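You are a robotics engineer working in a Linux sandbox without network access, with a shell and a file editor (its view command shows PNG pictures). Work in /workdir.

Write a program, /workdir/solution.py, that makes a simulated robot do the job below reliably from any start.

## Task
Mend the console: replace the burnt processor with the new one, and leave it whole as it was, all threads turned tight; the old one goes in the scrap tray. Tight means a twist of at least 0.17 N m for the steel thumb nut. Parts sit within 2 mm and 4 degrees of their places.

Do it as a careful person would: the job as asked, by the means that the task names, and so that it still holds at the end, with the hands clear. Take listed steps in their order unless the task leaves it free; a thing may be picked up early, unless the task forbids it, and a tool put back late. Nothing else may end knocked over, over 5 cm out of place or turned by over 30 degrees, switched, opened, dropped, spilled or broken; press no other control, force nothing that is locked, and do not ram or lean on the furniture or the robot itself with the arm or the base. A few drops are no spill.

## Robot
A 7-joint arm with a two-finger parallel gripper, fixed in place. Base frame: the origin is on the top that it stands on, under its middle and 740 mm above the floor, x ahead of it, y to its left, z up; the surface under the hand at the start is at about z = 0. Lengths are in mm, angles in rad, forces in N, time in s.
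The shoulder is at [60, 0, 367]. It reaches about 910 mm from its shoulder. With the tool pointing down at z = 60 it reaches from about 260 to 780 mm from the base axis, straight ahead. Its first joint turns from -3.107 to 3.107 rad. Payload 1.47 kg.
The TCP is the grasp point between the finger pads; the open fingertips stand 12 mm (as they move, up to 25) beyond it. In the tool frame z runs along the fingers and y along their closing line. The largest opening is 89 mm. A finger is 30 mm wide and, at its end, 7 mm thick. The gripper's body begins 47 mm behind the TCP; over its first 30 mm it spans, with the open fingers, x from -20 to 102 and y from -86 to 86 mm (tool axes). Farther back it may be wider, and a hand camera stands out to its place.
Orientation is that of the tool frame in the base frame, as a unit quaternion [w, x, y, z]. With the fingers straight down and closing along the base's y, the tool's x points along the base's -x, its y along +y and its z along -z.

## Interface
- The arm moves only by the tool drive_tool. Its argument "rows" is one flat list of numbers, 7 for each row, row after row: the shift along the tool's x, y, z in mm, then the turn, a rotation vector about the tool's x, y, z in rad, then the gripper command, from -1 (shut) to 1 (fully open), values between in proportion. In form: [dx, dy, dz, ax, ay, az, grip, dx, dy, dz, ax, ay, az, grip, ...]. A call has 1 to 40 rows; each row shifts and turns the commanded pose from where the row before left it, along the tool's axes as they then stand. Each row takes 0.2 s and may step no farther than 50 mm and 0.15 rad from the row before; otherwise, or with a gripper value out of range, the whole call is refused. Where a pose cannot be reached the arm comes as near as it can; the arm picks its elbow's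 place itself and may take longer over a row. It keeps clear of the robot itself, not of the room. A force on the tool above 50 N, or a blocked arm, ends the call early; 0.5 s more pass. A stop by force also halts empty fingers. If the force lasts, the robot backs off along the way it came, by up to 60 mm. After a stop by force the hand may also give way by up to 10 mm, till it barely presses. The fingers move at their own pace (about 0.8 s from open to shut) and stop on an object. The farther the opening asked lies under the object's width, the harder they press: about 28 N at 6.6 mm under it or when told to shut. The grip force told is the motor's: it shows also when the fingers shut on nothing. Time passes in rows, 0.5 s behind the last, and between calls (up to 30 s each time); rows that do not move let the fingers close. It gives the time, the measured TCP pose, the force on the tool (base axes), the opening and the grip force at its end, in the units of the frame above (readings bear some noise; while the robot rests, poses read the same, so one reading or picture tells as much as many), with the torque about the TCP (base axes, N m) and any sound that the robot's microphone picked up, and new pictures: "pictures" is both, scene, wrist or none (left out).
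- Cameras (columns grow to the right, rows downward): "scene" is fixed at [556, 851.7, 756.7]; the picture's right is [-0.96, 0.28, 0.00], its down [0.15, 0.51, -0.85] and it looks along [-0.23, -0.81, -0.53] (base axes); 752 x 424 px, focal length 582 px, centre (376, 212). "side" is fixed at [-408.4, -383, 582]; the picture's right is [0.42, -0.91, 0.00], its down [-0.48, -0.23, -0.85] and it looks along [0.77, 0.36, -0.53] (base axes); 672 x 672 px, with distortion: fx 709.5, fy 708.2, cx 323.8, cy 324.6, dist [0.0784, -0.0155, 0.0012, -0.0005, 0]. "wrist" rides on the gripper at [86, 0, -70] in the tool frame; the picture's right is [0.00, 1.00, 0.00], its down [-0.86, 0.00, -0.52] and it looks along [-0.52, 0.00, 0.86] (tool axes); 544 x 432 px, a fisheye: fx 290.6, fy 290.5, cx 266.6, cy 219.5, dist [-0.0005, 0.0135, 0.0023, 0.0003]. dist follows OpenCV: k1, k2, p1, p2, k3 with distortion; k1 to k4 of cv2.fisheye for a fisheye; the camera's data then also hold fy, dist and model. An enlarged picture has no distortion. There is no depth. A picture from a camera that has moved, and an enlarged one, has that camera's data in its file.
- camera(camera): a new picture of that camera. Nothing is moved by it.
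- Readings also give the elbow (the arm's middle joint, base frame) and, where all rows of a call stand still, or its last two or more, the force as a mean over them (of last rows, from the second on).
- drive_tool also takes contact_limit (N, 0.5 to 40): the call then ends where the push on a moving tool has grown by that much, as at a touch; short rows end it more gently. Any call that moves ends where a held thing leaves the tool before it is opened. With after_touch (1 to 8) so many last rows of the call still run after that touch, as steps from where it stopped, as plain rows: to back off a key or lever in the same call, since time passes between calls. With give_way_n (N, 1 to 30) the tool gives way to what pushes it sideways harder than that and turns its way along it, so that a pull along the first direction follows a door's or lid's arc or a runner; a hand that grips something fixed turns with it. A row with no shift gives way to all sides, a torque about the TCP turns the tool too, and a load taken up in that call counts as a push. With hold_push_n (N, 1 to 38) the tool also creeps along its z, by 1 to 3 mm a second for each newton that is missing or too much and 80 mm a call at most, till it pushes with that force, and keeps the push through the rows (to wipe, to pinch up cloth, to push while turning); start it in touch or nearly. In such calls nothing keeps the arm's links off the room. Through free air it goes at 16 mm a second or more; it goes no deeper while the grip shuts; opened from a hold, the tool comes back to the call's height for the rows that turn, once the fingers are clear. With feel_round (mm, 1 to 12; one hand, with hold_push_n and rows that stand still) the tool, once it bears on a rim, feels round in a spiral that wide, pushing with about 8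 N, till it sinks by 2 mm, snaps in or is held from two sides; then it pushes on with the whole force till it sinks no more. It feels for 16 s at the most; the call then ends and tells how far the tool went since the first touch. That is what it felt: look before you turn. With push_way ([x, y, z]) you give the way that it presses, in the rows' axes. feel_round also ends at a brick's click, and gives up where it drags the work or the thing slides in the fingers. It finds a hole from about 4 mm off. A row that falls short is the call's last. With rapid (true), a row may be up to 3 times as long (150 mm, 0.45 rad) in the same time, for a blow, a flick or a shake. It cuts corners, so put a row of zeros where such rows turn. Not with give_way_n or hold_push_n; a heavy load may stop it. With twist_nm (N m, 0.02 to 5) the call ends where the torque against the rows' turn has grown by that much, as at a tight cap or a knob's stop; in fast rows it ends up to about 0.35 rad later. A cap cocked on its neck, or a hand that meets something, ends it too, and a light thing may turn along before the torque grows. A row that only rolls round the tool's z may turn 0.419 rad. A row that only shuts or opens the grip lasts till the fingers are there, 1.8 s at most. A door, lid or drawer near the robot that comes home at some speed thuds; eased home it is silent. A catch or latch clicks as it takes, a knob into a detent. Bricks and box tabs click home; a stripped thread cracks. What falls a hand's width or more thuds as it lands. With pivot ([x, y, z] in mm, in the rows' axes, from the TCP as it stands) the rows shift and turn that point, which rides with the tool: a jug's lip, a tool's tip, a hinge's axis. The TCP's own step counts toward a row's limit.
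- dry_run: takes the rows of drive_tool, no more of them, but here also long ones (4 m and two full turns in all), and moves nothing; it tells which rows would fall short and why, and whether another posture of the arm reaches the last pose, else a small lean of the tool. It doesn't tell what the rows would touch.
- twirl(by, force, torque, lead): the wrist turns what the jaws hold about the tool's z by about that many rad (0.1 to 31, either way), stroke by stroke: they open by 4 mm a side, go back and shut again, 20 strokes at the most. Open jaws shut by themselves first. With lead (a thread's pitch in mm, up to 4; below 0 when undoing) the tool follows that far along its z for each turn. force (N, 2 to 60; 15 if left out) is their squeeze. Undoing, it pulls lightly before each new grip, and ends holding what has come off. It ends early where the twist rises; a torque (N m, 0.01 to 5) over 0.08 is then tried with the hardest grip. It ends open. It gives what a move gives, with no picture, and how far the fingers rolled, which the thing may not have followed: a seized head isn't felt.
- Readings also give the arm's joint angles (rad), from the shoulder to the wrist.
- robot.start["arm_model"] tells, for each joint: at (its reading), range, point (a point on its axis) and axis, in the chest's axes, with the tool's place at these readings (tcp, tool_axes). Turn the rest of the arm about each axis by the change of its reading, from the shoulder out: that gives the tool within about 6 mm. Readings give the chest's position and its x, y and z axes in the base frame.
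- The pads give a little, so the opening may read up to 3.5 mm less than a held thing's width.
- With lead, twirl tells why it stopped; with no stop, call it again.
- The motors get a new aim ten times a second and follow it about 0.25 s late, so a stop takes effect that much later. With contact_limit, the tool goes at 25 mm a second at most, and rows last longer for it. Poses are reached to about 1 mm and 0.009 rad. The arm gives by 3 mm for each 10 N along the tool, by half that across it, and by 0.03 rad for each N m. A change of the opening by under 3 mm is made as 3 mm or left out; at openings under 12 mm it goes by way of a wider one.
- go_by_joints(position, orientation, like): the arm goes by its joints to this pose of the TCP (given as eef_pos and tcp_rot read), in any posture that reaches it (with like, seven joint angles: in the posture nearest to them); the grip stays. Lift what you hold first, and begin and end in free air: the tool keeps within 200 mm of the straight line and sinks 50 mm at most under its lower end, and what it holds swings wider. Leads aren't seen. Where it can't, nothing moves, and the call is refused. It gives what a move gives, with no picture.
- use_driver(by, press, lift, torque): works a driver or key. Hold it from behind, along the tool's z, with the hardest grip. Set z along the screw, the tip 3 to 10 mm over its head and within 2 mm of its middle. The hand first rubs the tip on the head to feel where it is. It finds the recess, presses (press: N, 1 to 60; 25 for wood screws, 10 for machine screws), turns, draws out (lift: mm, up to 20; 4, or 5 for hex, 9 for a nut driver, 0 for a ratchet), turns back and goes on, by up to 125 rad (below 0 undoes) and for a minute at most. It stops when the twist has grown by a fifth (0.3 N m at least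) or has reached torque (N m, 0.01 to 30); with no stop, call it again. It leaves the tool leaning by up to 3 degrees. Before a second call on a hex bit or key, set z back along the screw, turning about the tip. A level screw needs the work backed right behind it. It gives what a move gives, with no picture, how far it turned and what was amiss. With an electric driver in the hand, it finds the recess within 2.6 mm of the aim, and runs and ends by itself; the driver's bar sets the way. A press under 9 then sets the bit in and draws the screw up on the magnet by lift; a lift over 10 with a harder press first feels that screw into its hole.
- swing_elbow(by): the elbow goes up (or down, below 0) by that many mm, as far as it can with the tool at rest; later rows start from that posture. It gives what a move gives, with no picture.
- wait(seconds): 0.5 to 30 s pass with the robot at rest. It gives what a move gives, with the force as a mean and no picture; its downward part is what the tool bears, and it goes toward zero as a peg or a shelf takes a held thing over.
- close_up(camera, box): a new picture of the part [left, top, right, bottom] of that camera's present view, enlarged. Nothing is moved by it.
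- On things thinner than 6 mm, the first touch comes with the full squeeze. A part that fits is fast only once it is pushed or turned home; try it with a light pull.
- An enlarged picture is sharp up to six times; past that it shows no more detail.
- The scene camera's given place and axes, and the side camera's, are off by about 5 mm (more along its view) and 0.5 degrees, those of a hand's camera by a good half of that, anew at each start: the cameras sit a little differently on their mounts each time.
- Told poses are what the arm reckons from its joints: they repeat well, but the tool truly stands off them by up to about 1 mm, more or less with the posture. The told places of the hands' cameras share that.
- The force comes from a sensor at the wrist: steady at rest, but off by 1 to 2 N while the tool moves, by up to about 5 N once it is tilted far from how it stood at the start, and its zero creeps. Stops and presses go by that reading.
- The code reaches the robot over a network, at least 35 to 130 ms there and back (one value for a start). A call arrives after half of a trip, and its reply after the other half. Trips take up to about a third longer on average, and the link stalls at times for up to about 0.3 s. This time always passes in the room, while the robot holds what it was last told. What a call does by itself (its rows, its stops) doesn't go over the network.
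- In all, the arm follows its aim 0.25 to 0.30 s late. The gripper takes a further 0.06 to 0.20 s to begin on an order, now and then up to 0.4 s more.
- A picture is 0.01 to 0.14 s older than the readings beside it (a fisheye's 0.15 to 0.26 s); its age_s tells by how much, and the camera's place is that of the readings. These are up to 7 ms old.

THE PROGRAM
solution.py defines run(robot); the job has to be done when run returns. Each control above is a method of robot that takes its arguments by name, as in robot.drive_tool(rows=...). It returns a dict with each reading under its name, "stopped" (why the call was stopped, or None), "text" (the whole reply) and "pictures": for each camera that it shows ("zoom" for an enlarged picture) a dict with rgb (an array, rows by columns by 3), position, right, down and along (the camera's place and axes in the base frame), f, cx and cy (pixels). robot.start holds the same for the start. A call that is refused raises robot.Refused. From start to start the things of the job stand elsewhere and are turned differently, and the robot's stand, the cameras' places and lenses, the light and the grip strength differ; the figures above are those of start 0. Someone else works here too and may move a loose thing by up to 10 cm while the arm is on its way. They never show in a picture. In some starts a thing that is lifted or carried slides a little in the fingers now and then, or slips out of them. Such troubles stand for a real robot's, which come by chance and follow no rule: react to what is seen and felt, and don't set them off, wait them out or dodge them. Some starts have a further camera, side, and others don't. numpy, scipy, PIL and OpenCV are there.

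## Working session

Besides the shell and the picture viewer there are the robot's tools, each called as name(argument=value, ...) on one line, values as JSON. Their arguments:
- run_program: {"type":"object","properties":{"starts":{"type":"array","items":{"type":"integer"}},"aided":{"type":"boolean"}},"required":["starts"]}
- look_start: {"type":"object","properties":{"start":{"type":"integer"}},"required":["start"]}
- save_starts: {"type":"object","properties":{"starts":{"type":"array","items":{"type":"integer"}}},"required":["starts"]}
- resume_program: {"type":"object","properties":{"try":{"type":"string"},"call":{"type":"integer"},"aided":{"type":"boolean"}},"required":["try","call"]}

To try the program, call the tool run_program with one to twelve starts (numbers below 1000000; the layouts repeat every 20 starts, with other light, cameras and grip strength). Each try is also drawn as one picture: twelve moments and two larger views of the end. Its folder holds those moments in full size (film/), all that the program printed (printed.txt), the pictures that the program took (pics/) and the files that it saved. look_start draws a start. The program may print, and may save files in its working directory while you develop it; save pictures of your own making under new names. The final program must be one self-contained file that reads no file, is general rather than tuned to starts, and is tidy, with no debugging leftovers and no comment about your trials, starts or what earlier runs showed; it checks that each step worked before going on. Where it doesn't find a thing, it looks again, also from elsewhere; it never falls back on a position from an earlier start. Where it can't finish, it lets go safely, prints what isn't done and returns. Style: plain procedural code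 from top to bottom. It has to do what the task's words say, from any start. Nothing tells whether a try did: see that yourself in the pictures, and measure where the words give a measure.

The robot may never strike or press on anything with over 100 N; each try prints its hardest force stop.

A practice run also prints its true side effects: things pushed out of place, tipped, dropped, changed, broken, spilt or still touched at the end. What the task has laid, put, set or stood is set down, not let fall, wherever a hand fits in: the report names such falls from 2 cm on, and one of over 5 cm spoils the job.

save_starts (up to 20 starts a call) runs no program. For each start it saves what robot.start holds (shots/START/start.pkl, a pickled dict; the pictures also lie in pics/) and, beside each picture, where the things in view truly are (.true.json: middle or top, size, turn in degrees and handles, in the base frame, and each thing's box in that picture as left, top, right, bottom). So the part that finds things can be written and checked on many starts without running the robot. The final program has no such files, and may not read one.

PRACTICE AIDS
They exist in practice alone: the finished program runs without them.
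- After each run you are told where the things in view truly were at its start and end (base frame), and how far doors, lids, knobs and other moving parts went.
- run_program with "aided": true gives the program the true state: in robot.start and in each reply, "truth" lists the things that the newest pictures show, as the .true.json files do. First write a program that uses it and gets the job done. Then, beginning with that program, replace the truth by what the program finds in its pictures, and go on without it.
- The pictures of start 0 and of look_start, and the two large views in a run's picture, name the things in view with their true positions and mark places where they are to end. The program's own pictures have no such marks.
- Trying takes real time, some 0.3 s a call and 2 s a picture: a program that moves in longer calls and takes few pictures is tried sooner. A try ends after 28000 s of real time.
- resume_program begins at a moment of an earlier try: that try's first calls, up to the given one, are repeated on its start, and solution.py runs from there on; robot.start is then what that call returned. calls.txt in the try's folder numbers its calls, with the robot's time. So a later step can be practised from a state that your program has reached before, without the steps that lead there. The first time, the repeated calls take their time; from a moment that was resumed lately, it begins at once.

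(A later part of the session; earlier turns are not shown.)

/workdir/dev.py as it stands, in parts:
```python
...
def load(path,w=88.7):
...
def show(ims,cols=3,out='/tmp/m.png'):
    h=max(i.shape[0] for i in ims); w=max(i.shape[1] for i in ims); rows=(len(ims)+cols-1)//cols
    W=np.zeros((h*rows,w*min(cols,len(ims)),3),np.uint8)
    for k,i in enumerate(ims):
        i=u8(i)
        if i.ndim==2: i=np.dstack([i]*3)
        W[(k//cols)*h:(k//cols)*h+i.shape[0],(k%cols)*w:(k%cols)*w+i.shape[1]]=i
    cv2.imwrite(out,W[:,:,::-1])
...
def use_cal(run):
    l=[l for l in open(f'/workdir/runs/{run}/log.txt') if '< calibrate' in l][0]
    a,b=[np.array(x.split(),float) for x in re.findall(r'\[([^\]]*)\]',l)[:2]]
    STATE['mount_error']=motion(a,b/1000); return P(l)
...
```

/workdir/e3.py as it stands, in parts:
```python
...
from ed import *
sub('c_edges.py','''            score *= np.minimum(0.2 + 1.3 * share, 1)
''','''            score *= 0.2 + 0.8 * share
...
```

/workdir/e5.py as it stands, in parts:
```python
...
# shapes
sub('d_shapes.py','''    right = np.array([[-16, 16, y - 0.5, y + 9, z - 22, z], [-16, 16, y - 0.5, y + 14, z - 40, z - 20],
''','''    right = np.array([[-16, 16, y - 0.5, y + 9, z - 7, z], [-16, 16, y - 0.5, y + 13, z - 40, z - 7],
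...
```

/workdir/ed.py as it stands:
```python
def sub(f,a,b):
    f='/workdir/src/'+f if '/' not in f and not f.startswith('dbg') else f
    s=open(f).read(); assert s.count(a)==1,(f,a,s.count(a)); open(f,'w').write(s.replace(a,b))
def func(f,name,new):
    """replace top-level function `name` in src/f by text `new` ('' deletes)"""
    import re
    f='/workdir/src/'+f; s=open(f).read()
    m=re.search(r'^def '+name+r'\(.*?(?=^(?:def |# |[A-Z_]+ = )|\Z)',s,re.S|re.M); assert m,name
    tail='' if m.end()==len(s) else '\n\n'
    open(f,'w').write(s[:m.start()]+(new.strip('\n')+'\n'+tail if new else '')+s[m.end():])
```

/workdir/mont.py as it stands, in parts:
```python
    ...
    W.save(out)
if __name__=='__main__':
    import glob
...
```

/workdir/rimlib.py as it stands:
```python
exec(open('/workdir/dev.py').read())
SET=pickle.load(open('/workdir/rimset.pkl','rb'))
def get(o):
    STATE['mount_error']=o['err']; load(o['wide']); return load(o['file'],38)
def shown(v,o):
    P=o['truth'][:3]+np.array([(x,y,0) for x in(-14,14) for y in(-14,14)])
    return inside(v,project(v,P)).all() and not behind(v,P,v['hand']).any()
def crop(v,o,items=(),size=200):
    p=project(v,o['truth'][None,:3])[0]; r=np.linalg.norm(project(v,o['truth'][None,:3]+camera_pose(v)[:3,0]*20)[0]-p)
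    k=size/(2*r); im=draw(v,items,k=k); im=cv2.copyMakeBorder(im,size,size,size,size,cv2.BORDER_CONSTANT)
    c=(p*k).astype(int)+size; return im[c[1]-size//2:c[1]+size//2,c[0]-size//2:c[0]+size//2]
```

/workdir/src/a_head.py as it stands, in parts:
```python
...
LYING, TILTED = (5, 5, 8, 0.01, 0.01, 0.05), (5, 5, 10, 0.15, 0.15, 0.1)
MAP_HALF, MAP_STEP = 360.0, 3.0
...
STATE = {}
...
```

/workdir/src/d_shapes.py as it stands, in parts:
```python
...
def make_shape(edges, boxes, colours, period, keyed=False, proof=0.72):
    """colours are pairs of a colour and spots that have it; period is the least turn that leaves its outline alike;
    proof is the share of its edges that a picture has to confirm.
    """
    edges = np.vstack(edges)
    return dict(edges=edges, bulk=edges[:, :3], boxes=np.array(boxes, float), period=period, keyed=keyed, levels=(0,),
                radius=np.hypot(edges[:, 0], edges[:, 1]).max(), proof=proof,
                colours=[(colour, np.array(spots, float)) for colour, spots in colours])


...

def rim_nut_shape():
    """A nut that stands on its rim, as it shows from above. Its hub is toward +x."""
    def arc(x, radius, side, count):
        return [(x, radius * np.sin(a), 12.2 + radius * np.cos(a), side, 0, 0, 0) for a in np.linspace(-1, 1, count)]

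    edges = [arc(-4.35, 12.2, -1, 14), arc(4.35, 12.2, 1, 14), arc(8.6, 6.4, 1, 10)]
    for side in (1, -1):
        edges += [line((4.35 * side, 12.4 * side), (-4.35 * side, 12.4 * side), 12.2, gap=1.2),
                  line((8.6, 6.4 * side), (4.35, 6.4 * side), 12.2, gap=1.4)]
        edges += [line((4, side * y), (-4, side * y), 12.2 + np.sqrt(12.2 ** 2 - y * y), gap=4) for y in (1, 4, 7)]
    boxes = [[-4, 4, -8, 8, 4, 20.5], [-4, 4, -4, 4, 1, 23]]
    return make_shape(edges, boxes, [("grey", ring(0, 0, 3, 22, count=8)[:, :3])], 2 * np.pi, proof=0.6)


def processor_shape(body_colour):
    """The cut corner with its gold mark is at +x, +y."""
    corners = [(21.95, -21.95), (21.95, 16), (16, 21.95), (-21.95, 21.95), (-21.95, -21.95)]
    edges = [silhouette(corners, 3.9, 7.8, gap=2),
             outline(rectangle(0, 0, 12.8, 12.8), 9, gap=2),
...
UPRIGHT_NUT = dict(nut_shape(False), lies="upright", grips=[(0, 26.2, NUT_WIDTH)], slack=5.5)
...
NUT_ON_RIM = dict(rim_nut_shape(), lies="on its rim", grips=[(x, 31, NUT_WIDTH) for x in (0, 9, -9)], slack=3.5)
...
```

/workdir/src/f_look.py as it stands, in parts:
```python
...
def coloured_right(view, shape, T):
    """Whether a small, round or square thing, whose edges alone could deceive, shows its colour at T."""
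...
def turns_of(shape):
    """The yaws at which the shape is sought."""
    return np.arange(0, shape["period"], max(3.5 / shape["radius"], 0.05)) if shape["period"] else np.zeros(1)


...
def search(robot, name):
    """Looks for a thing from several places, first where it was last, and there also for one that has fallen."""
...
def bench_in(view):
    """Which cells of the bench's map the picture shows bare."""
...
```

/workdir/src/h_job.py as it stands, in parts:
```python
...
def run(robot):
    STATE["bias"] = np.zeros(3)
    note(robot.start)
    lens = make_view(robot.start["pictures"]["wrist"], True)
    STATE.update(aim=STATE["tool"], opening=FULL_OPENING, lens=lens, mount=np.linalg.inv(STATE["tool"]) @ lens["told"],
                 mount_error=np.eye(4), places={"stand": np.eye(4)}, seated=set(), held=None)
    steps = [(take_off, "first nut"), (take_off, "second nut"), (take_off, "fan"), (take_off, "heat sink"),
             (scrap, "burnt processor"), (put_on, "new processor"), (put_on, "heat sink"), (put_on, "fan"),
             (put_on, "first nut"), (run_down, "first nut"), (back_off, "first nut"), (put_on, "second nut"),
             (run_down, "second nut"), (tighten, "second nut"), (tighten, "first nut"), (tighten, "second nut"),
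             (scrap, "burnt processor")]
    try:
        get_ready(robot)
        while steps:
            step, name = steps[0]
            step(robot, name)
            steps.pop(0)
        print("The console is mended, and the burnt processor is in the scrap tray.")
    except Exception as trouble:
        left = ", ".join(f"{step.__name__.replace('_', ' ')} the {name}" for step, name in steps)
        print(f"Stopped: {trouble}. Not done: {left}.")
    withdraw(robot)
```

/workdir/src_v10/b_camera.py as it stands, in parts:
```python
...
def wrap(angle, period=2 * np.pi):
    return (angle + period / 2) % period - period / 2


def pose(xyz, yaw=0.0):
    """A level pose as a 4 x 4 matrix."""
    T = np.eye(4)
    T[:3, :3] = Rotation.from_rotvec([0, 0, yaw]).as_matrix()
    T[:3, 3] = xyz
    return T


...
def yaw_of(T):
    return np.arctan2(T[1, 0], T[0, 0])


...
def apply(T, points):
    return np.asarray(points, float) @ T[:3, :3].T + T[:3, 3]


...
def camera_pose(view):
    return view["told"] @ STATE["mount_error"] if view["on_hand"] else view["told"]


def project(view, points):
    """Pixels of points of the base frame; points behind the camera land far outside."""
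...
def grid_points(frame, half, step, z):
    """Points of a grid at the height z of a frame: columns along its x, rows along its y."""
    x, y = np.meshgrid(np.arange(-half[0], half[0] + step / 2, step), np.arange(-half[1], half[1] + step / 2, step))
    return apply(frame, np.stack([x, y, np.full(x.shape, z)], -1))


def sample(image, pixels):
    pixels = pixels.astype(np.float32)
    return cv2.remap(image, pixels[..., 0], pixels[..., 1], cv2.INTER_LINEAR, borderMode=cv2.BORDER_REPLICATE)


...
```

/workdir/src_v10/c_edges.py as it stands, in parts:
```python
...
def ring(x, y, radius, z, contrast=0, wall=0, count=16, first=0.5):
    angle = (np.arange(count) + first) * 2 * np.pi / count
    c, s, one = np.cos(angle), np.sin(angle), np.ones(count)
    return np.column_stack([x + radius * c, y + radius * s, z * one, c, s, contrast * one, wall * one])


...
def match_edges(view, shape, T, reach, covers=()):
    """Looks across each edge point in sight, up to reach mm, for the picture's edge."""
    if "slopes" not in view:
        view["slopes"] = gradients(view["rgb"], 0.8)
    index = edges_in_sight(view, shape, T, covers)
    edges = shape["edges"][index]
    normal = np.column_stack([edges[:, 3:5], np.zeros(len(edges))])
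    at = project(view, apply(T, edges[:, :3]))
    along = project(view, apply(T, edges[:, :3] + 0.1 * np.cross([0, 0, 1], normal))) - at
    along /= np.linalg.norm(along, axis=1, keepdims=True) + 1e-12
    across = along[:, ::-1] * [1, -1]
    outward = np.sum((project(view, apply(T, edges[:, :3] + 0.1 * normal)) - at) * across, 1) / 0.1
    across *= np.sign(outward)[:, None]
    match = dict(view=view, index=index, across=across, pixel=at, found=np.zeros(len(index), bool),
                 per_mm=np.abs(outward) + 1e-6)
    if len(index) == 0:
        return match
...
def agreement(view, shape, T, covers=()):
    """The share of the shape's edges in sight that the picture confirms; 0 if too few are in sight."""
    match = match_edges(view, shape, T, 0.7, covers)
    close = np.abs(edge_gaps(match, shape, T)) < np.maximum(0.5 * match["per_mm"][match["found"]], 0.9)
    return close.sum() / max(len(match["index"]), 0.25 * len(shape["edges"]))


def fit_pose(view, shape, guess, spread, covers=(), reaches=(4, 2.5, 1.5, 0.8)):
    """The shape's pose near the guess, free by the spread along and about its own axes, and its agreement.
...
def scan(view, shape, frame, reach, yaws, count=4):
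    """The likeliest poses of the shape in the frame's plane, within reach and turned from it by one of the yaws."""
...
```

View /tmp/m.png

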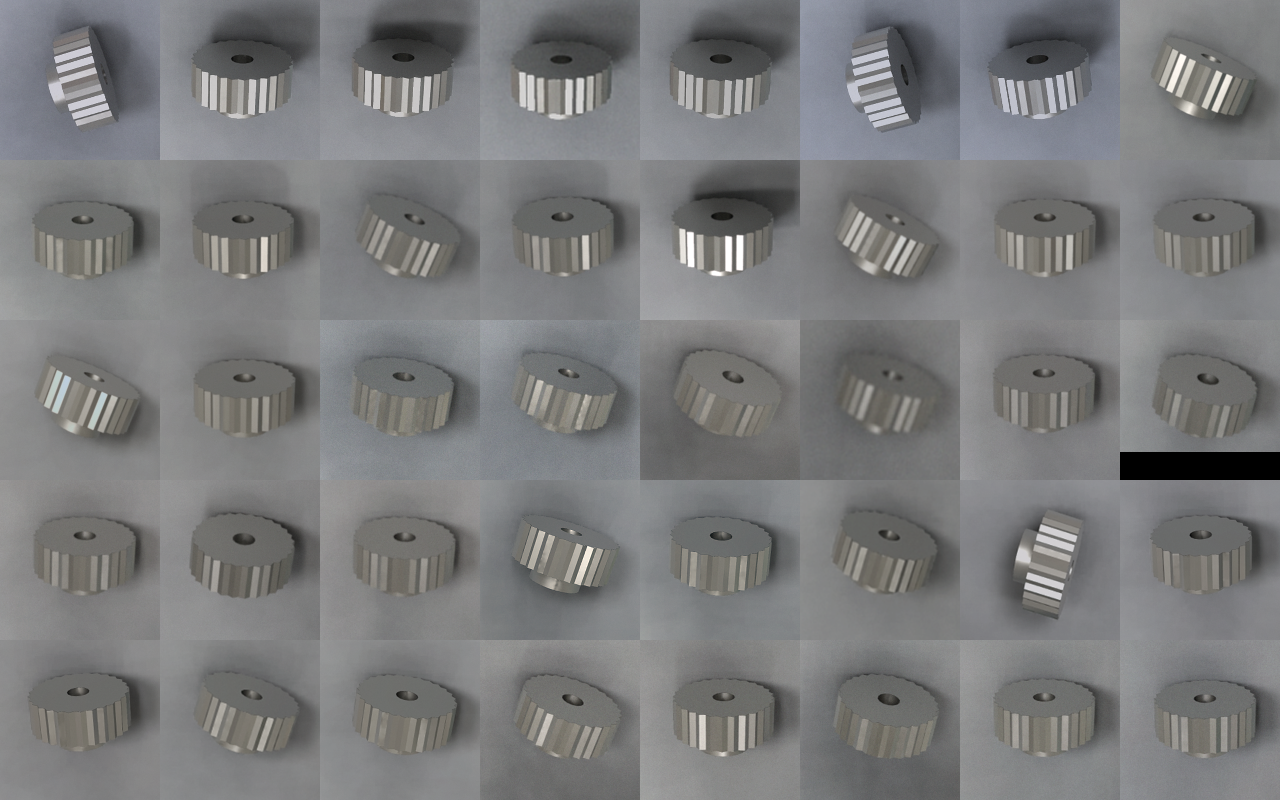

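```bash
cd /workdir && python3 - <<'EOF'
import sys; sys.path.insert(0,'/workdir')
from ed import *
func('d_shapes.py','rim_nut_shape','''def rim_nut_shape():
    """A nut that stands on its rim, its hub toward +x. Its circles stand upright, and the knurl runs across them."""
    def circle(x, radius, count, side, contrast=0):
        y, z = ring(0, 0, radius, 0, count=count)[:, :2].T
        hole = contrast != 0
        return [(x, a, 12.2 + b, side, 0, 0, hole or b < 0) for a, b in zip(y, z)]

    edges = [circle(-4.35, 12.1, 44, -1), circle(4.35, 12.1, 44, 1), circle(8.65, 6.4, 20, 1),
             circle(-4.35, 2.72, 14, -1, -1), circle(8.65, 2.72, 14, 1, -1)]
    edges += [[(x, y, 12.2 + z, 0, np.sign(y), 0, z < -1) for y, z in ring(0, 0, 12.2, 0, count=30)[:, :2]]
              for x in (-2, 2)]
    boxes = [[-4.3, 4.3, -y, y, 12.2 - z, 12.2 + z] for y, z in ring(0, 0, 11.9, 0, count=20)[:5, :2]]
    shape = make_shape(edges, [*boxes, [4.3, 8.6, -4.4, 4.4, 7.8, 16.6]],
                       [("grey", ring(0, 0, 3, 22, count=8)[:, :3])], 2 * np.pi, proof=0.6)
    upright = shape["edges"][:, 3] != 0
    shape["tangents"][upright] = np.cross([1, 0, 0], shape["edges"][upright, :3] - (0, 0, 12.2))
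    return shape
''')
sub('d_shapes.py','''                radius=np.hypot(edges[:, 0], edges[:, 1]).max(), proof=proof,
''','''                radius=np.hypot(edges[:, 0], edges[:, 1]).max(), proof=proof,
                tangents=np.cross([0, 0, 1], edges[:, 3:6] * (1, 1, 0)),
''')
sub('c_edges.py','''edges[:, :3] + 0.1 * np.cross([0, 0, 1], normal))) - at''','''edges[:, :3] + 0.1 * shape["tangents"][index])) - at''')
EOF
cat > t_r2.py <<'EOF'
exec(open('/workdir/rimlib.py').read())
R=NUT_ON_RIM; ims=[]; rows=[]
for o in [o for o in SET if o['pos'] and 'zoom' in o['file']][::2]:
    v=get(o); g=pose([*o['truth'][:2]+(5,-4),0])
    G=scan(v,R,g,20,turns_of(R),4)
    F=[fit_pose(v,R,T,LYING) for T in G]
    if not F: rows.append((99,99,0,0)); ims.append(crop(v,o,size=160)); continue
    T,q=max(F,key=lambda x:x[1])
    yaw=np.degrees(abs(wrap(yaw_of(T)-np.radians(o['truth'][3]+90),np.pi)))
    rows.append((np.linalg.norm(apply(T,[2.1,0,12])[:2]-o['truth'][:2]),T[2,3],yaw,q)); ims.append(crop(v,o,[(R,T)],160))
rows=np.array(rows); print(np.round(np.percentile(np.abs(rows),[5,25,50,75,90,100],axis=0),2)); show(ims[:40],8)
EOF
time python3 t_r2.py
```

```text
[[ 0.63  0.14  0.17  0.43]
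 [ 1.67  0.81  0.76  0.49]
 [ 2.89  2.07  2.2   0.56]
 [ 4.2   3.15  5.18  0.64]
 [ 5.33  4.13  6.99  0.75]
 [ 7.93  4.81 86.28  0.78]]
real	0m15.733s
user	0m15.432s
sys	0m0.444s
```

View /tmp/m.png

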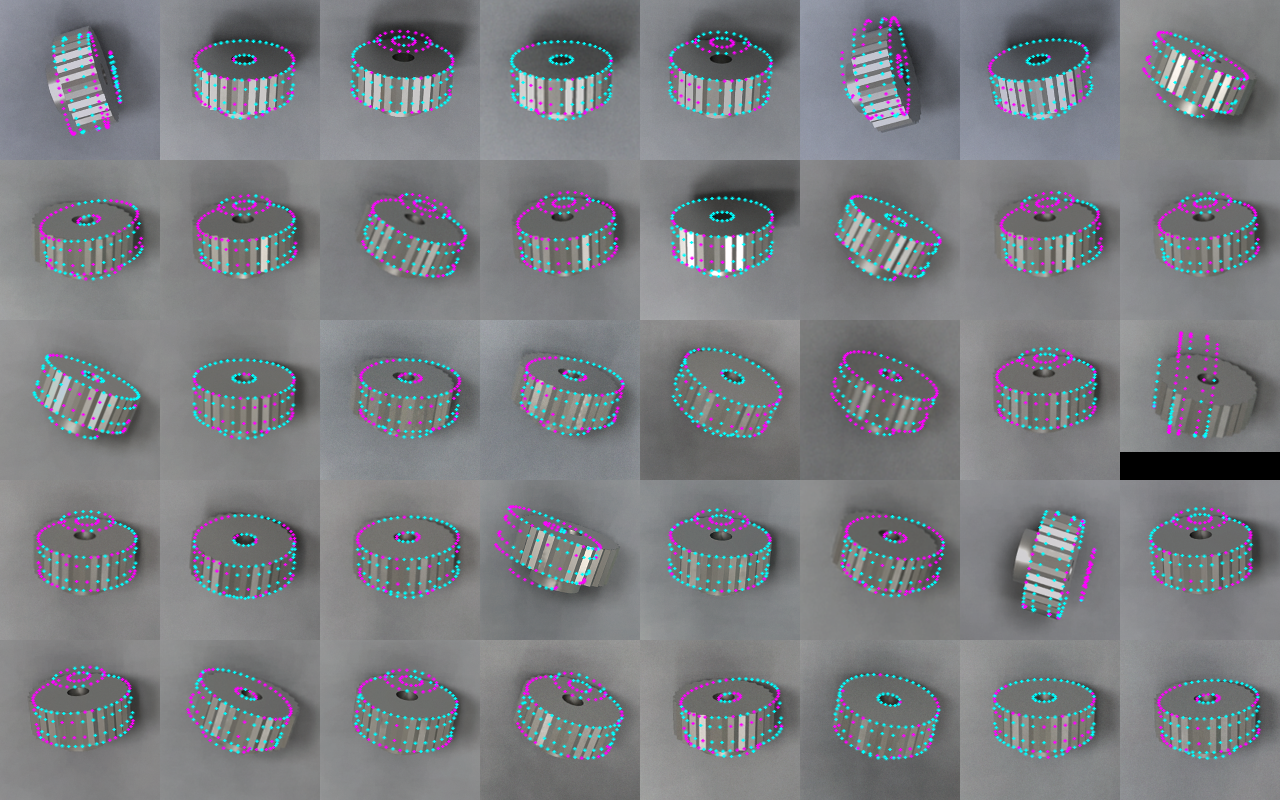

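```bash
cd /workdir && cat > t_r3.py <<'EOF'
exec(open('/workdir/rimlib.py').read())
R=NUT_ON_RIM
def subset(S,m): return dict(S,edges=S['edges'][m],tangents=S['tangents'][m])
C=subset(R,R['edges'][:,3]!=0)
SP=(5,5,0.5,0.01,0.01,0.15)
def best(v,g,reach):
    G=scan(v,R,g,reach,turns_of(R),2)
    G=[T@pose([x,y,0],t) for T in G for t in (0,np.pi) for x,y in ((0,0),(3,2),(3,-2),(-3,2),(-3,-2))]
    F=[fit_pose(v,C,T,SP) for T in G]
    return max(F,key=lambda x:x[1]) if F else (g,0)
if __name__=='__main__':
  ims=[]; rows=[]
  for o in [o for o in SET if o['pos'] and 'zoom' in o['file']][::2]:
    v=get(o); T,q=best(v,pose([*o['truth'][:2]+(5,-4),0]),20)
    yaw=np.degrees(abs(wrap(yaw_of(T)-np.radians(o['truth'][3]+90),np.pi)))
    rows.append((np.linalg.norm(apply(T,[2.1,0,12])[:2]-o['truth'][:2]),T[2,3],yaw,q,agreement(v,R,T))); ims.append(crop(v,o,[(C,T)],160))
  rows=np.array(rows); print(np.round(np.percentile(np.abs(rows),[0,5,25,50,75,90,100],axis=0),2)); show(ims[:40],8)
  neg=[]
  for o in [o for o in SET if not o['pos'] and 'zoom' in o['file']][::2]:
    v=get(o); K=camera_pose(v); c=K[:3,3]-K[:3,2]*(K[2,3]-12)/K[2,2]
    if K[2,2]>-0.3 or np.linalg.norm(c[:2]-o['truth'][:2])<50: continue
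    T,q=best(v,pose([*c[:2],0]),20); neg.append((round(float(q),2),round(float(agreement(v,R,T)),2),bool(coloured_right(v,R,T))))
  print(len(neg),sorted(neg)[::-1][:14])
EOF
time python3 t_r3.py
```

```text
[[8.000e-02 0.000e+00 0.000e+00 4.200e-01 3.500e-01]
 [2.200e-01 2.000e-02 8.000e-02 6.200e-01 5.800e-01]
 [5.800e-01 5.000e-02 2.000e-01 7.100e-01 6.600e-01]
 [8.100e-01 8.000e-02 4.400e-01 7.400e-01 7.000e-01]
 [1.050e+00 9.000e-02 8.100e-01 7.900e-01 7.400e-01]
 [1.250e+00 1.200e-01 1.060e+00 8.200e-01 7.800e-01]
 [1.049e+01 1.400e-01 8.948e+01 9.000e-01 8.700e-01]]
34 [(0.27, 0.23, True), (0.0, 0.0, True), (0.0, 0.0, True), (0.0, 0.0, False), (0.0, 0.0, False), (0.0, 0.0, False), (0.0, 0.0, False), (0.0, 0.0, False), (0.0, 0.0, False), (0.0, 0.0, False), (0.0, 0.0, False), (0.0, 0.0, False), (0.0, 0.0, False), (0.0, 0.0, False)]
real	0m43.304s
user	0m42.842s
sys	0m0.580s
```

View /tmp/m.png

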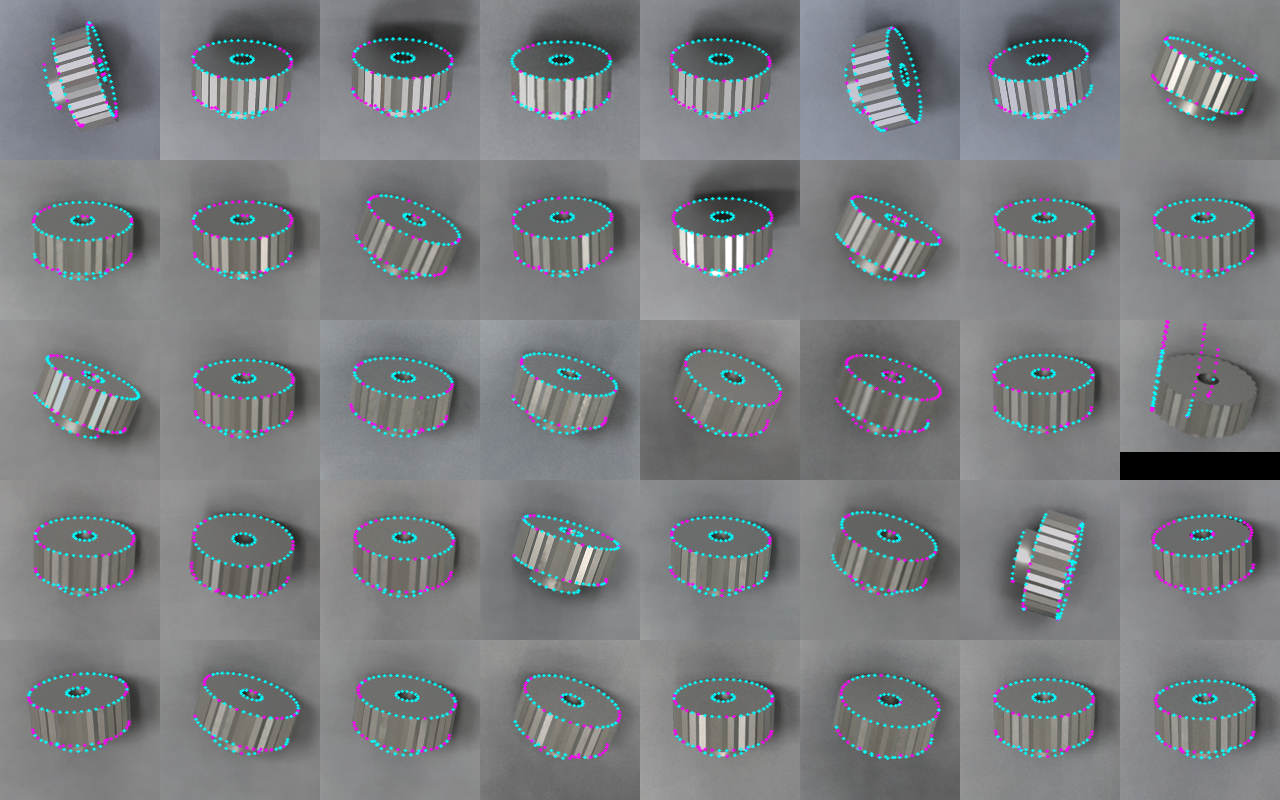

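```bash
cd /workdir && cat > t_r4.py <<'EOF'
__name__='x'; exec(open('/workdir/t_r3.py').read())
import random; random.seed(2)
fs=[f for r in ('041_start229','041_start233','041_start232','040_start41','035_start155','035_start1013','035_start1086','040_start160','042_start65','042_start1072') for f in glob.glob(f'/workdir/runs/{r}/pics/*zoom.png')]
random.shuffle(fs); t0=time.time(); out=[]
for f in fs:
    if time.time()-t0>500: break
    load(f.rsplit('/',1)[0]+'/000_wrist.png'); v=load(f,38); K=camera_pose(v)
    if K[2,2]>-0.3 or v['tool'][2,3]<135: continue
    c=K[:3,3]-K[:3,2]*(K[2,3]-15)/K[2,2]
    for lev in (0,16.4):
        T,q=best(v,pose([*c[:2],lev]),50)
        if q and coloured_right(v,R,T):
            ray=apply(np.linalg.inv(T),K[:3,3]); out.append((q,agreement(v,R,T),abs(ray[0])/np.linalg.norm(ray),f,T))
out.sort(key=lambda x:-x[0]); pickle.dump(out,open('/tmp/neg.pkl','wb'))
print(len(out),[tuple(round(float(x),2) for x in o[:3]) for o in out[:24]])
show([crop(load(f,38),dict(truth=apply(T,[0,0,12])),[(C,T)],160) for q,_,_,f,T in out[:24]],8)
EOF
(timeout 570 python3 t_r4.py > /tmp/r4.txt 2>&1 &) ; cat > t_r5.py <<'EOF'
__name__='x'; exec(open('/workdir/t_r3.py').read())
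E=R['edges']
V={'all':R,'top':subset(R,E[:,2]>11),'knurl+':subset(R,(E[:,2]>17)|((E[:,3]==0)&(E[:,2]>11))),'upright':UPRIGHT_NUT}
res={k:[] for k in V}; qs=[]
for o in [o for o in SET if o['pos'] and 'wrist' in o['file']]:
    v=get(o); K=camera_pose(v)
    if np.linalg.norm(K[:2,3]-o['truth'][:2])>260: continue
    for k,S in V.items():
        G=scan(v,S,pose([*o['truth'][:2]+(31,-20),3]),330,turns_of(S),8)
        r=[i for i,T in enumerate(G) if np.linalg.norm(T[:2,3]-o['truth'][:2])<12]
        res[k].append(r[0] if r else 9)
        if k=='all' and r: qs.append((round(float(fit_pose(v,R,G[r[0]],LYING)[1]),2),int(coloured_right(v,R,G[r[0]]))))
for k in V: print(k,res[k])
print(qs)
EOF
timeout 560 python3 t_r5.py; sleep 100; cat /tmp/r4.txt
```

```text
all [9, 9, 9, 9, 9, 9, 9, 9, 9, 9, 9, 9, 9, 9, 9, 9, 9, 9, 9, 9, 9, 9, 9, 9, 9, 9, 9, 9, 9, 9, 9, 9, 2, 9, 5, 6, 9, 9]
top [9, 9, 9, 9, 9, 9, 9, 9, 9, 9, 9, 9, 9, 9, 9, 9, 9, 9, 9, 9, 9, 9, 9, 9, 9, 9, 9, 9, 9, 9, 9, 9, 2, 9, 5, 6, 9, 9]
knurl+ [1, 0, 0, 0, 7, 9, 9, 9, 2, 6, 5, 9, 9, 9, 9, 3, 9, 9, 6, 9, 9, 2, 9, 9, 9, 9, 2, 9, 2, 0, 0, 0, 0, 3, 5, 0, 9, 9]
upright [0, 3, 1, 0, 4, 6, 7, 9, 1, 0, 4, 9, 3, 4, 2, 0, 1, 0, 3, 2, 7, 0, 4, 3, 9, 9, 3, 0, 0, 0, 0, 0, 0, 5, 3, 3, 2, 4]
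[(0.62, 1), (0.3, 1), (0.47, 1)]
```

```bash
cd /workdir && cat > t_r6.py <<'EOF'
__name__='x'; exec(open('/workdir/t_r3.py').read())
def lumps(view,count=4):
    taken=(~bench_in(view)).astype(np.float32)
    score=(cv2.GaussianBlur(taken,(0,0),9/MAP_STEP)-cv2.GaussianBlur(taken,(0,0),22/MAP_STEP))*STATE['low']
    points,eye,out=grid_points(STATE['map_frame'],(MAP_HALF,MAP_HALF),MAP_STEP,0),camera_pose(view)[:3,3],[]
    for _ in range(count):
        _,top,_,(col,row)=cv2.minMaxLoc(score.astype(np.float32)); p=points[row,col]
        out.append((p+(eye-p)*12/eye[2],top)); score=np.ascontiguousarray(score); cv2.circle(score,(col,row),10,0,-1)
    return out
res=[]
for o in [o for o in SET if o['pos'] and 'wrist' in o['file']]:
    S=pickle.load(open(f"/workdir/runs/{o['run']}/state.pkl",'rb')); STATE.update(map_frame=S['map_frame'],low=S['low'])
    v=get(o); L=lumps(v,8); d=[np.linalg.norm(p[:2]-o['truth'][:2]) for p,_ in L]; k=int(np.argmin(d))
    res.append((k if d[k]<20 else 9,int(d[k]),round(L[k][1],2),round(L[3][1],2)))
print(res)
EOF
python3 t_r6.py; sleep 240; cat /tmp/r4.txt
```

```text
[(0, 7, 0.48, 0.31), (0, 8, 0.54, 0.27), (0, 8, 0.53, 0.28), (0, 10, 0.49, 0.32), (0, 4, 0.49, 0.26), (0, 8, 0.53, 0.27), (0, 13, 0.47, 0.28), (0, 6, 0.53, 0.29), (0, 8, 0.47, 0.32), (0, 6, 0.5, 0.34), (0, 7, 0.49, 0.27), (0, 7, 0.45, 0.28), (0, 8, 0.55, 0.28), (6, 14, 0.33, 0.35), (0, 9, 0.52, 0.34), (0, 3, 0.5, 0.34), (0, 8, 0.48, 0.35), (1, 11, 0.41, 0.34), (0, 9, 0.49, 0.31), (0, 11, 0.44, 0.31), (0, 6, 0.51, 0.37), (0, 4, 0.48, 0.35), (0, 11, 0.5, 0.28), (0, 6, 0.54, 0.32), (0, 11, 0.43, 0.28), (0, 6, 0.55, 0.32), (1, 11, 0.37, 0.34), (1, 14, 0.38, 0.34), (0, 14, 0.42, 0.27), (0, 7, 0.54, 0.33), (0, 16, 0.45, 0.29), (0, 7, 0.54, 0.29), (0, 3, 0.44, 0.34), (0, 4, 0.5, 0.27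), (0, 4, 0.52, 0.3), (0, 3, 0.54, 0.27), (0, 10, 0.46, 0.33), (0, 4, 0.5, 0.33)]
```

```bash
sleep 60; cat /tmp/r4.txt
```

```text
679 [(0.9, 0.63, 0.02), (0.89, 0.67, 0.02), (0.88, 0.69, 0.05), (0.88, 0.62, 0.02), (0.87, 0.62, 0.02), (0.87, 0.62, 0.01), (0.86, 0.69, 0.02), (0.86, 0.71, 0.04), (0.85, 0.66, 0.04), (0.85, 0.51, 0.01), (0.84, 0.61, 0.07), (0.84, 0.62, 0.05), (0.84, 0.68, 0.06), (0.84, 0.68, 0.02), (0.84, 0.7, 0.02), (0.83, 0.59, 0.05), (0.82, 0.65, 0.05), (0.82, 0.6, 0.06), (0.82, 0.57, 0.07), (0.82, 0.66, 0.16), (0.81, 0.66, 0.06), (0.81, 0.66, 0.04), (0.81, 0.64, 0.05), (0.8, 0.61, 0.05)]
```

View /tmp/m.png

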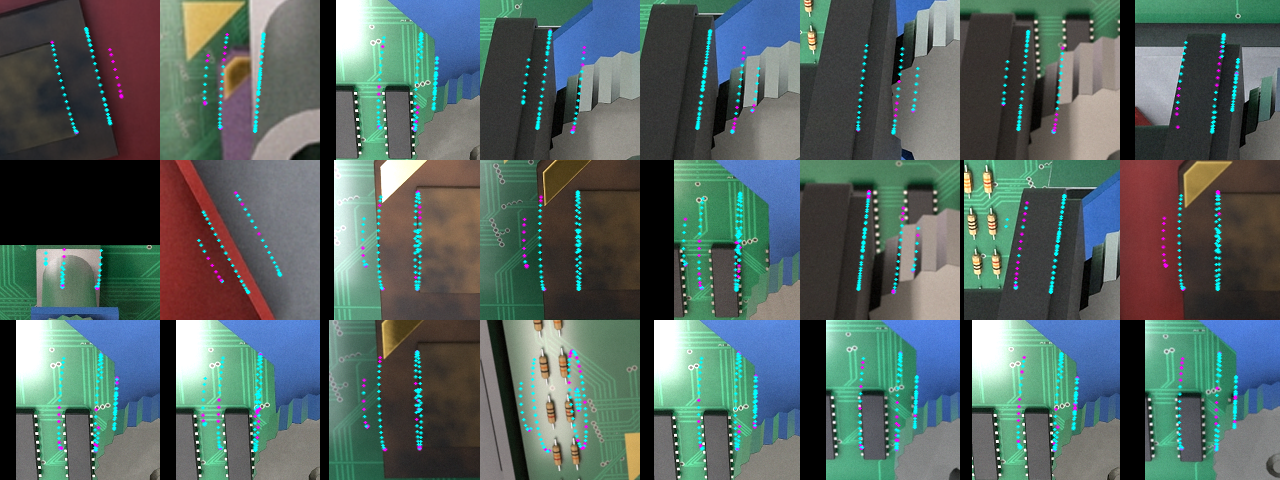

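```bash
cd /workdir && cat > t_r7.py <<'EOF'
__name__='x'; exec(open('/workdir/t_r3.py').read())
E=R['edges']; KN=subset(R,E[:,3]==0)
def knurl(v,T):
    eye=apply(np.linalg.inv(T),camera_pose(v)[:3,3]); a=np.arctan2(eye[1],eye[2]-12)+np.linspace(-0.9,0.9,72)
    P=np.stack([np.stack([np.full(72,x),12.2*np.sin(a),12.2+12.2*np.cos(a)],-1) for x in (-2.5,2.5)])
    g=np.log(sample(v['rgb'],project(v,apply(T,P))).mean(2)+10); g=g-cv2.GaussianBlur(g,(25,1),4)
    return np.sqrt(max(np.mean(g[0]*g[1]),0)), np.corrcoef(g)[0,1]
out=pickle.load(open('/tmp/neg.pkl','rb')); rows=[]
for q,qa,ob,f,T in out:
    if q<0.5: break
    load(f.rsplit('/',1)[0]+'/000_wrist.png'); v=load(f,38); rows.append((q,ob,T[2,3],*knurl(v,T),'042' in f))
rows=np.array(rows); np.set_printoptions(suppress=True,precision=2)
print(len(rows)); print('oblique>0.2\n',rows[rows[:,1]>0.2][:12]); print('knurl corr>0.7\n',rows[rows[:,4]>0.7][:12])
P=[]
for o in [o for o in SET if o['pos'] and 'zoom' in o['file']]:
    v=get(o); T,q=best(v,pose([*o['truth'][:2]+(5,-4),0]),20)
    ray=apply(np.linalg.inv(T),camera_pose(v)[:3,3])
    if np.linalg.norm(apply(T,[2.1,0,12])[:2]-o['truth'][:2])<2.5: P.append((q,abs(ray[0])/np.linalg.norm(ray),*knurl(v,T)))
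print(len(P)); print(np.percentile(P,[0,2,5,25,50,100],axis=0))
EOF
timeout 500 python3 t_r7.py
```

```text
370
oblique>0.2
 [[ 0.71  0.4   0.1   0.22  0.93  1.  ]
 [ 0.69  0.45  0.05  0.08  0.28  1.  ]
 [ 0.68  0.38  0.13  0.18  0.99  1.  ]
 [ 0.67  0.38  0.1   0.11  0.91  1.  ]
 [ 0.66  0.44  0.09  0.05  0.14  1.  ]
 [ 0.66  0.38  0.14  0.18  0.99  1.  ]
 [ 0.64  0.41  0.15  0.14  0.99  1.  ]
 [ 0.63  0.41  0.14  0.15  0.99  1.  ]
 [ 0.61  0.38  0.13  0.23  1.    1.  ]
 [ 0.61  0.37 16.34  0.11  0.94  1.  ]
 [ 0.6   0.37 16.41  0.08  0.13  0.  ]
 [ 0.6   0.2  16.4   0.    0.05  0.  ]]
knurl corr>0.7
 [[ 0.85  0.04 16.41  0.08  0.81  0.  ]
 [ 0.82  0.05 -0.    0.16  0.78  0.  ]
 [ 0.82  0.06 -0.    0.16  0.78  0.  ]
 [ 0.81  0.06  0.01  0.12  0.79  0.  ]
 [ 0.81  0.05 -0.02  0.15  0.74  0.  ]
 [ 0.8   0.03 16.46  0.07  0.78  0.  ]
 [ 0.78  0.04 -0.01  0.08  0.74  0.  ]
 [ 0.77  0.08 -0.02  0.15  0.92  0.  ]
 [ 0.76  0.01 -0.03  0.07  0.73  0.  ]
 [ 0.76  0.07 16.39  0.12  0.71  0.  ]
 [ 0.71  0.06  0.    0.11  0.8   0.  ]
 [ 0.71  0.07  0.    0.12  0.87  0.  ]]
111
[[0.42 0.01 0.05 0.34]
 [0.58 0.04 0.06 0.82]
 [0.63 0.1  0.06 0.91]
 [0.71 0.35 0.11 0.97]
 [0.74 0.38 0.14 0.99]
 [0.9  0.52 0.26 1.  ]]
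```

```bash
cd /workdir && python3 - <<'EOF'
exec(open('/workdir/dev.py').read())
for f in sorted(glob.glob('runs/022_*/log.txt')):
    L=open(f).read().split('\n'); C=use_cal(f.split('/')[1])
    for l in L:
        if 'DROP' in l:
            name=re.search(r'DROP (.*?) at',l).group(1); at=eval(re.search(r'at (\[.*?\])',l).group(1))
            t=re.findall(r'T\[([-\d.]+), ([-\d.]+), ([-\d.]+)\]y([-\d.]+)t(\w+)',l)
            t=sorted(t,key=lambda x:np.hypot(float(x[0])-at[0],float(x[1])-at[1]))
            print(f.split('/')[1][9:],name,'from z',int(at[2]),np.round(apply(np.linalg.inv(C),at)[:2]),[(np.round(apply(np.linalg.inv(C),np.array(x[:3],float))).astype(int).tolist(),x[4]) for x in t[:2 if 'nut' in name else 1]])
EOF
grep -h "no longer" runs/04[01]*/printed.txt | sort | uniq -c
```

```text
120 second nut from z 121 [-170.   33.] [([-168, 32, 7], '0'), ([121, 119, 7], '0')]
120 heat sink from z 139 [148. 179.] [([134, 157, 19], '0')]
120 burnt processor from z 69 [-224.   19.] [([-191, 22, 12], '31')]
      7 The fan is no longer in the fingers and has to be found again.
      5 The first nut is no longer in the fingers and has to be found again.
      1 The heat sink is no longer in the fingers and has to be found again.
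      1 The new processor is no longer in the fingers and has to be found again.Traceback (most recent call last):
  File "<stdin>", line 3, in <module>
  File "<string>", line 65, in use_cal
IndexError: list index out of range
```

```bash
cd /workdir && cat > drops.py <<'EOF'
exec(open('/workdir/dev.py').read())
for f in sorted(glob.glob(f'runs/{sys.argv[1]}_*/log.txt')):
    L=open(f).read().split('\n')
    if not any('< calibrate' in l for l in L): continue
    C=use_cal(f.split('/')[1]); out=[]
    for l in L:
        if 'DROP' in l:
            name=re.search(r'DROP (.*?) at',l).group(1); at=eval(re.search(r'at (\[.*?\])',l).group(1))
            t=re.findall(r'T\[([-\d.]+), ([-\d.]+), ([-\d.]+)\]y([-\d.]+)t(\w+)',l)
            t=sorted(t,key=lambda x:np.hypot(float(x[0])-at[0],float(x[1])-at[1]))
            out.append(f"{name[:9]} z{int(at[2])} {np.round(apply(np.linalg.inv(C),at)[:2]).astype(int).tolist()}->"+' '.join(f"{np.round(apply(np.linalg.inv(C),np.array(x[:3],float))).astype(int).tolist()}t{x[4]}" for x in t[:1]).replace(' ',''))
    p=[l for l in open(f.replace('log.txt','printed.txt')) if l.startswith(('Stopped','The console is'))]
    print(f.split('/')[1][9:],'; '.join(out),'|',p[0][:60].split('. Not')[0].strip() if p else '?')
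EOF
python3 drops.py 022; python3 drops.py 018
```

```text
120 second nu z121 [-170, 33]->[-168,32,7]t0; heat sink z139 [148, 179]->[134,157,19]t0; burnt pro z69 [-224, 19]->[-191,22,12]t31 | Stopped: the fingers could not get round the burnt processor
122 first nut z66 [174, -1]->[177,90,7]t180 | Stopped: the first nut could not be located
123 first nut z49 [170, -1]->[169,-1,7]t0; second nu z125 [228, -2]->[169,-1,7]t0; first nut z140 [122, -5]->[170,-2,120]t0 | Stopped: the second nut was not found
124 second nu z68 [-54, 132]->[53,131,7]t0; burnt pro z54 [-180, 27]->[-181,25,9]t0; second nu z50 [-1, 246]->[-8,240,7]t180 | Stopped: the second nut could not be fitted
125 first nut z140 [54, 0]->[65,-40,28]t90 | Stopped: the first nut was not found
126 second nu z127 [-24, 127]->[-37,144,7]t180; second nu z140 [-32, 144]->[-36,165,7]t180; fan z140 [-1, 1]->[-2,1,62]t0; heat sink z119 [-139, 204]->[-138,233,19]t0; heat sink z86 [-137, 233]->[-134,224,19]t0; heat sink z126 [0, 1]->[-1,0,48]t0; fan z139 [71, 211]->[66,213,8]t0; first nut z140 [55, 1]->[67,99,7]t180; first nut z98 [68, 97]->[67,97,16]t180 | Stopped: the first nut could not be located
127 fan z140 [0, 0]->[-1,1,62]t0; new proce z54 [200, 116]->[199,115,15]t0; new proce z70 [76, 80]->[113,88,5]t0; new proce z72 [35, 88]->[69,97,9]t13; fan z82 [53, 150]->[48,148,8]t0; first nut z126 [55, -1]->[55,0,81]t0 | The console is mended, and the burnt processor is in the scr
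128 first nut z129 [57, -1]->[56,-1,81]t0; second nu z125 [-282, 113]->[-281,113,120]t1 | Stopped: the second nut was not found
130 second nu z67 [-53, 131]->[-2,93,7]t0; burnt pro z54 [-220, 39]->[-220,39,9]t0; first nut z81 [54, 131]->[57,192,7]t180 | Stopped: the first nut could not be located
133 fan z140 [0, 2]->[1,4,79]t1; fan z139 [20, 37]->[-6,40,51]t52 | Stopped: the fan was not found
138 burnt pro z70 [-1, -48]->[-1,-11,28]t7; burnt pro z56 [-246, -49]->[-249,-45,9]t0; fan z139 [210, -36]->[209,-41,8]t0; fan z101 [208, -41]->[212,-44,8]t0; fan z141 [139, -46]->[147,-52,13]t14 | Stopped: the fan could not be locatedTraceback (most recent call last):
  File "/workdir/drops.py", line 8, in <module>
    name=re.search(r'DROP (.*?) at',l).group(1); at=eval(re.search(r'at (\[.*?\])',l).group(1))
                                                         ^^^^^^^^^^^^^^^^^^^^^^^^^^^^^^^^^^
AttributeError: 'NoneType' object has no attribute 'group'
```

```bash
cd /workdir && cat > t_r8.py <<'EOF'
__name__='x'; exec(open('/workdir/t_r3.py').read())
E=R['edges']
V={'all':R,'circles':C,'knurl+':subset(R,(E[:,2]>17)|((E[:,3]==0)&(E[:,2]>11)))}
for k,S in V.items():
  ok=[]
  for o in [o for o in SET if o['pos'] and 'zoom' in o['file']]:
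    v=get(o); G=scan(v,S,pose([*o['truth'][:2]+(5,-4),0]),20,turns_of(R),2)
    G=[T@pose([x,y,0],t) for T in G for t in (0,np.pi) for x,y in ((0,0),(3,2),(3,-2),(-3,2),(-3,-2))]
    T,q=max([fit_pose(v,C,T,SP) for T in G] or [(np.eye(4),0)],key=lambda x:x[1])
    ok.append(np.linalg.norm(apply(T,[2.1,0,12])[:2]-o['truth'][:2])<2.5 and q>0.58)
  print(k,sum(ok),len(ok))
EOF
timeout 570 python3 t_r8.py
```

```text
all 108 115
circles 13 115
knurl+ 107 115
```

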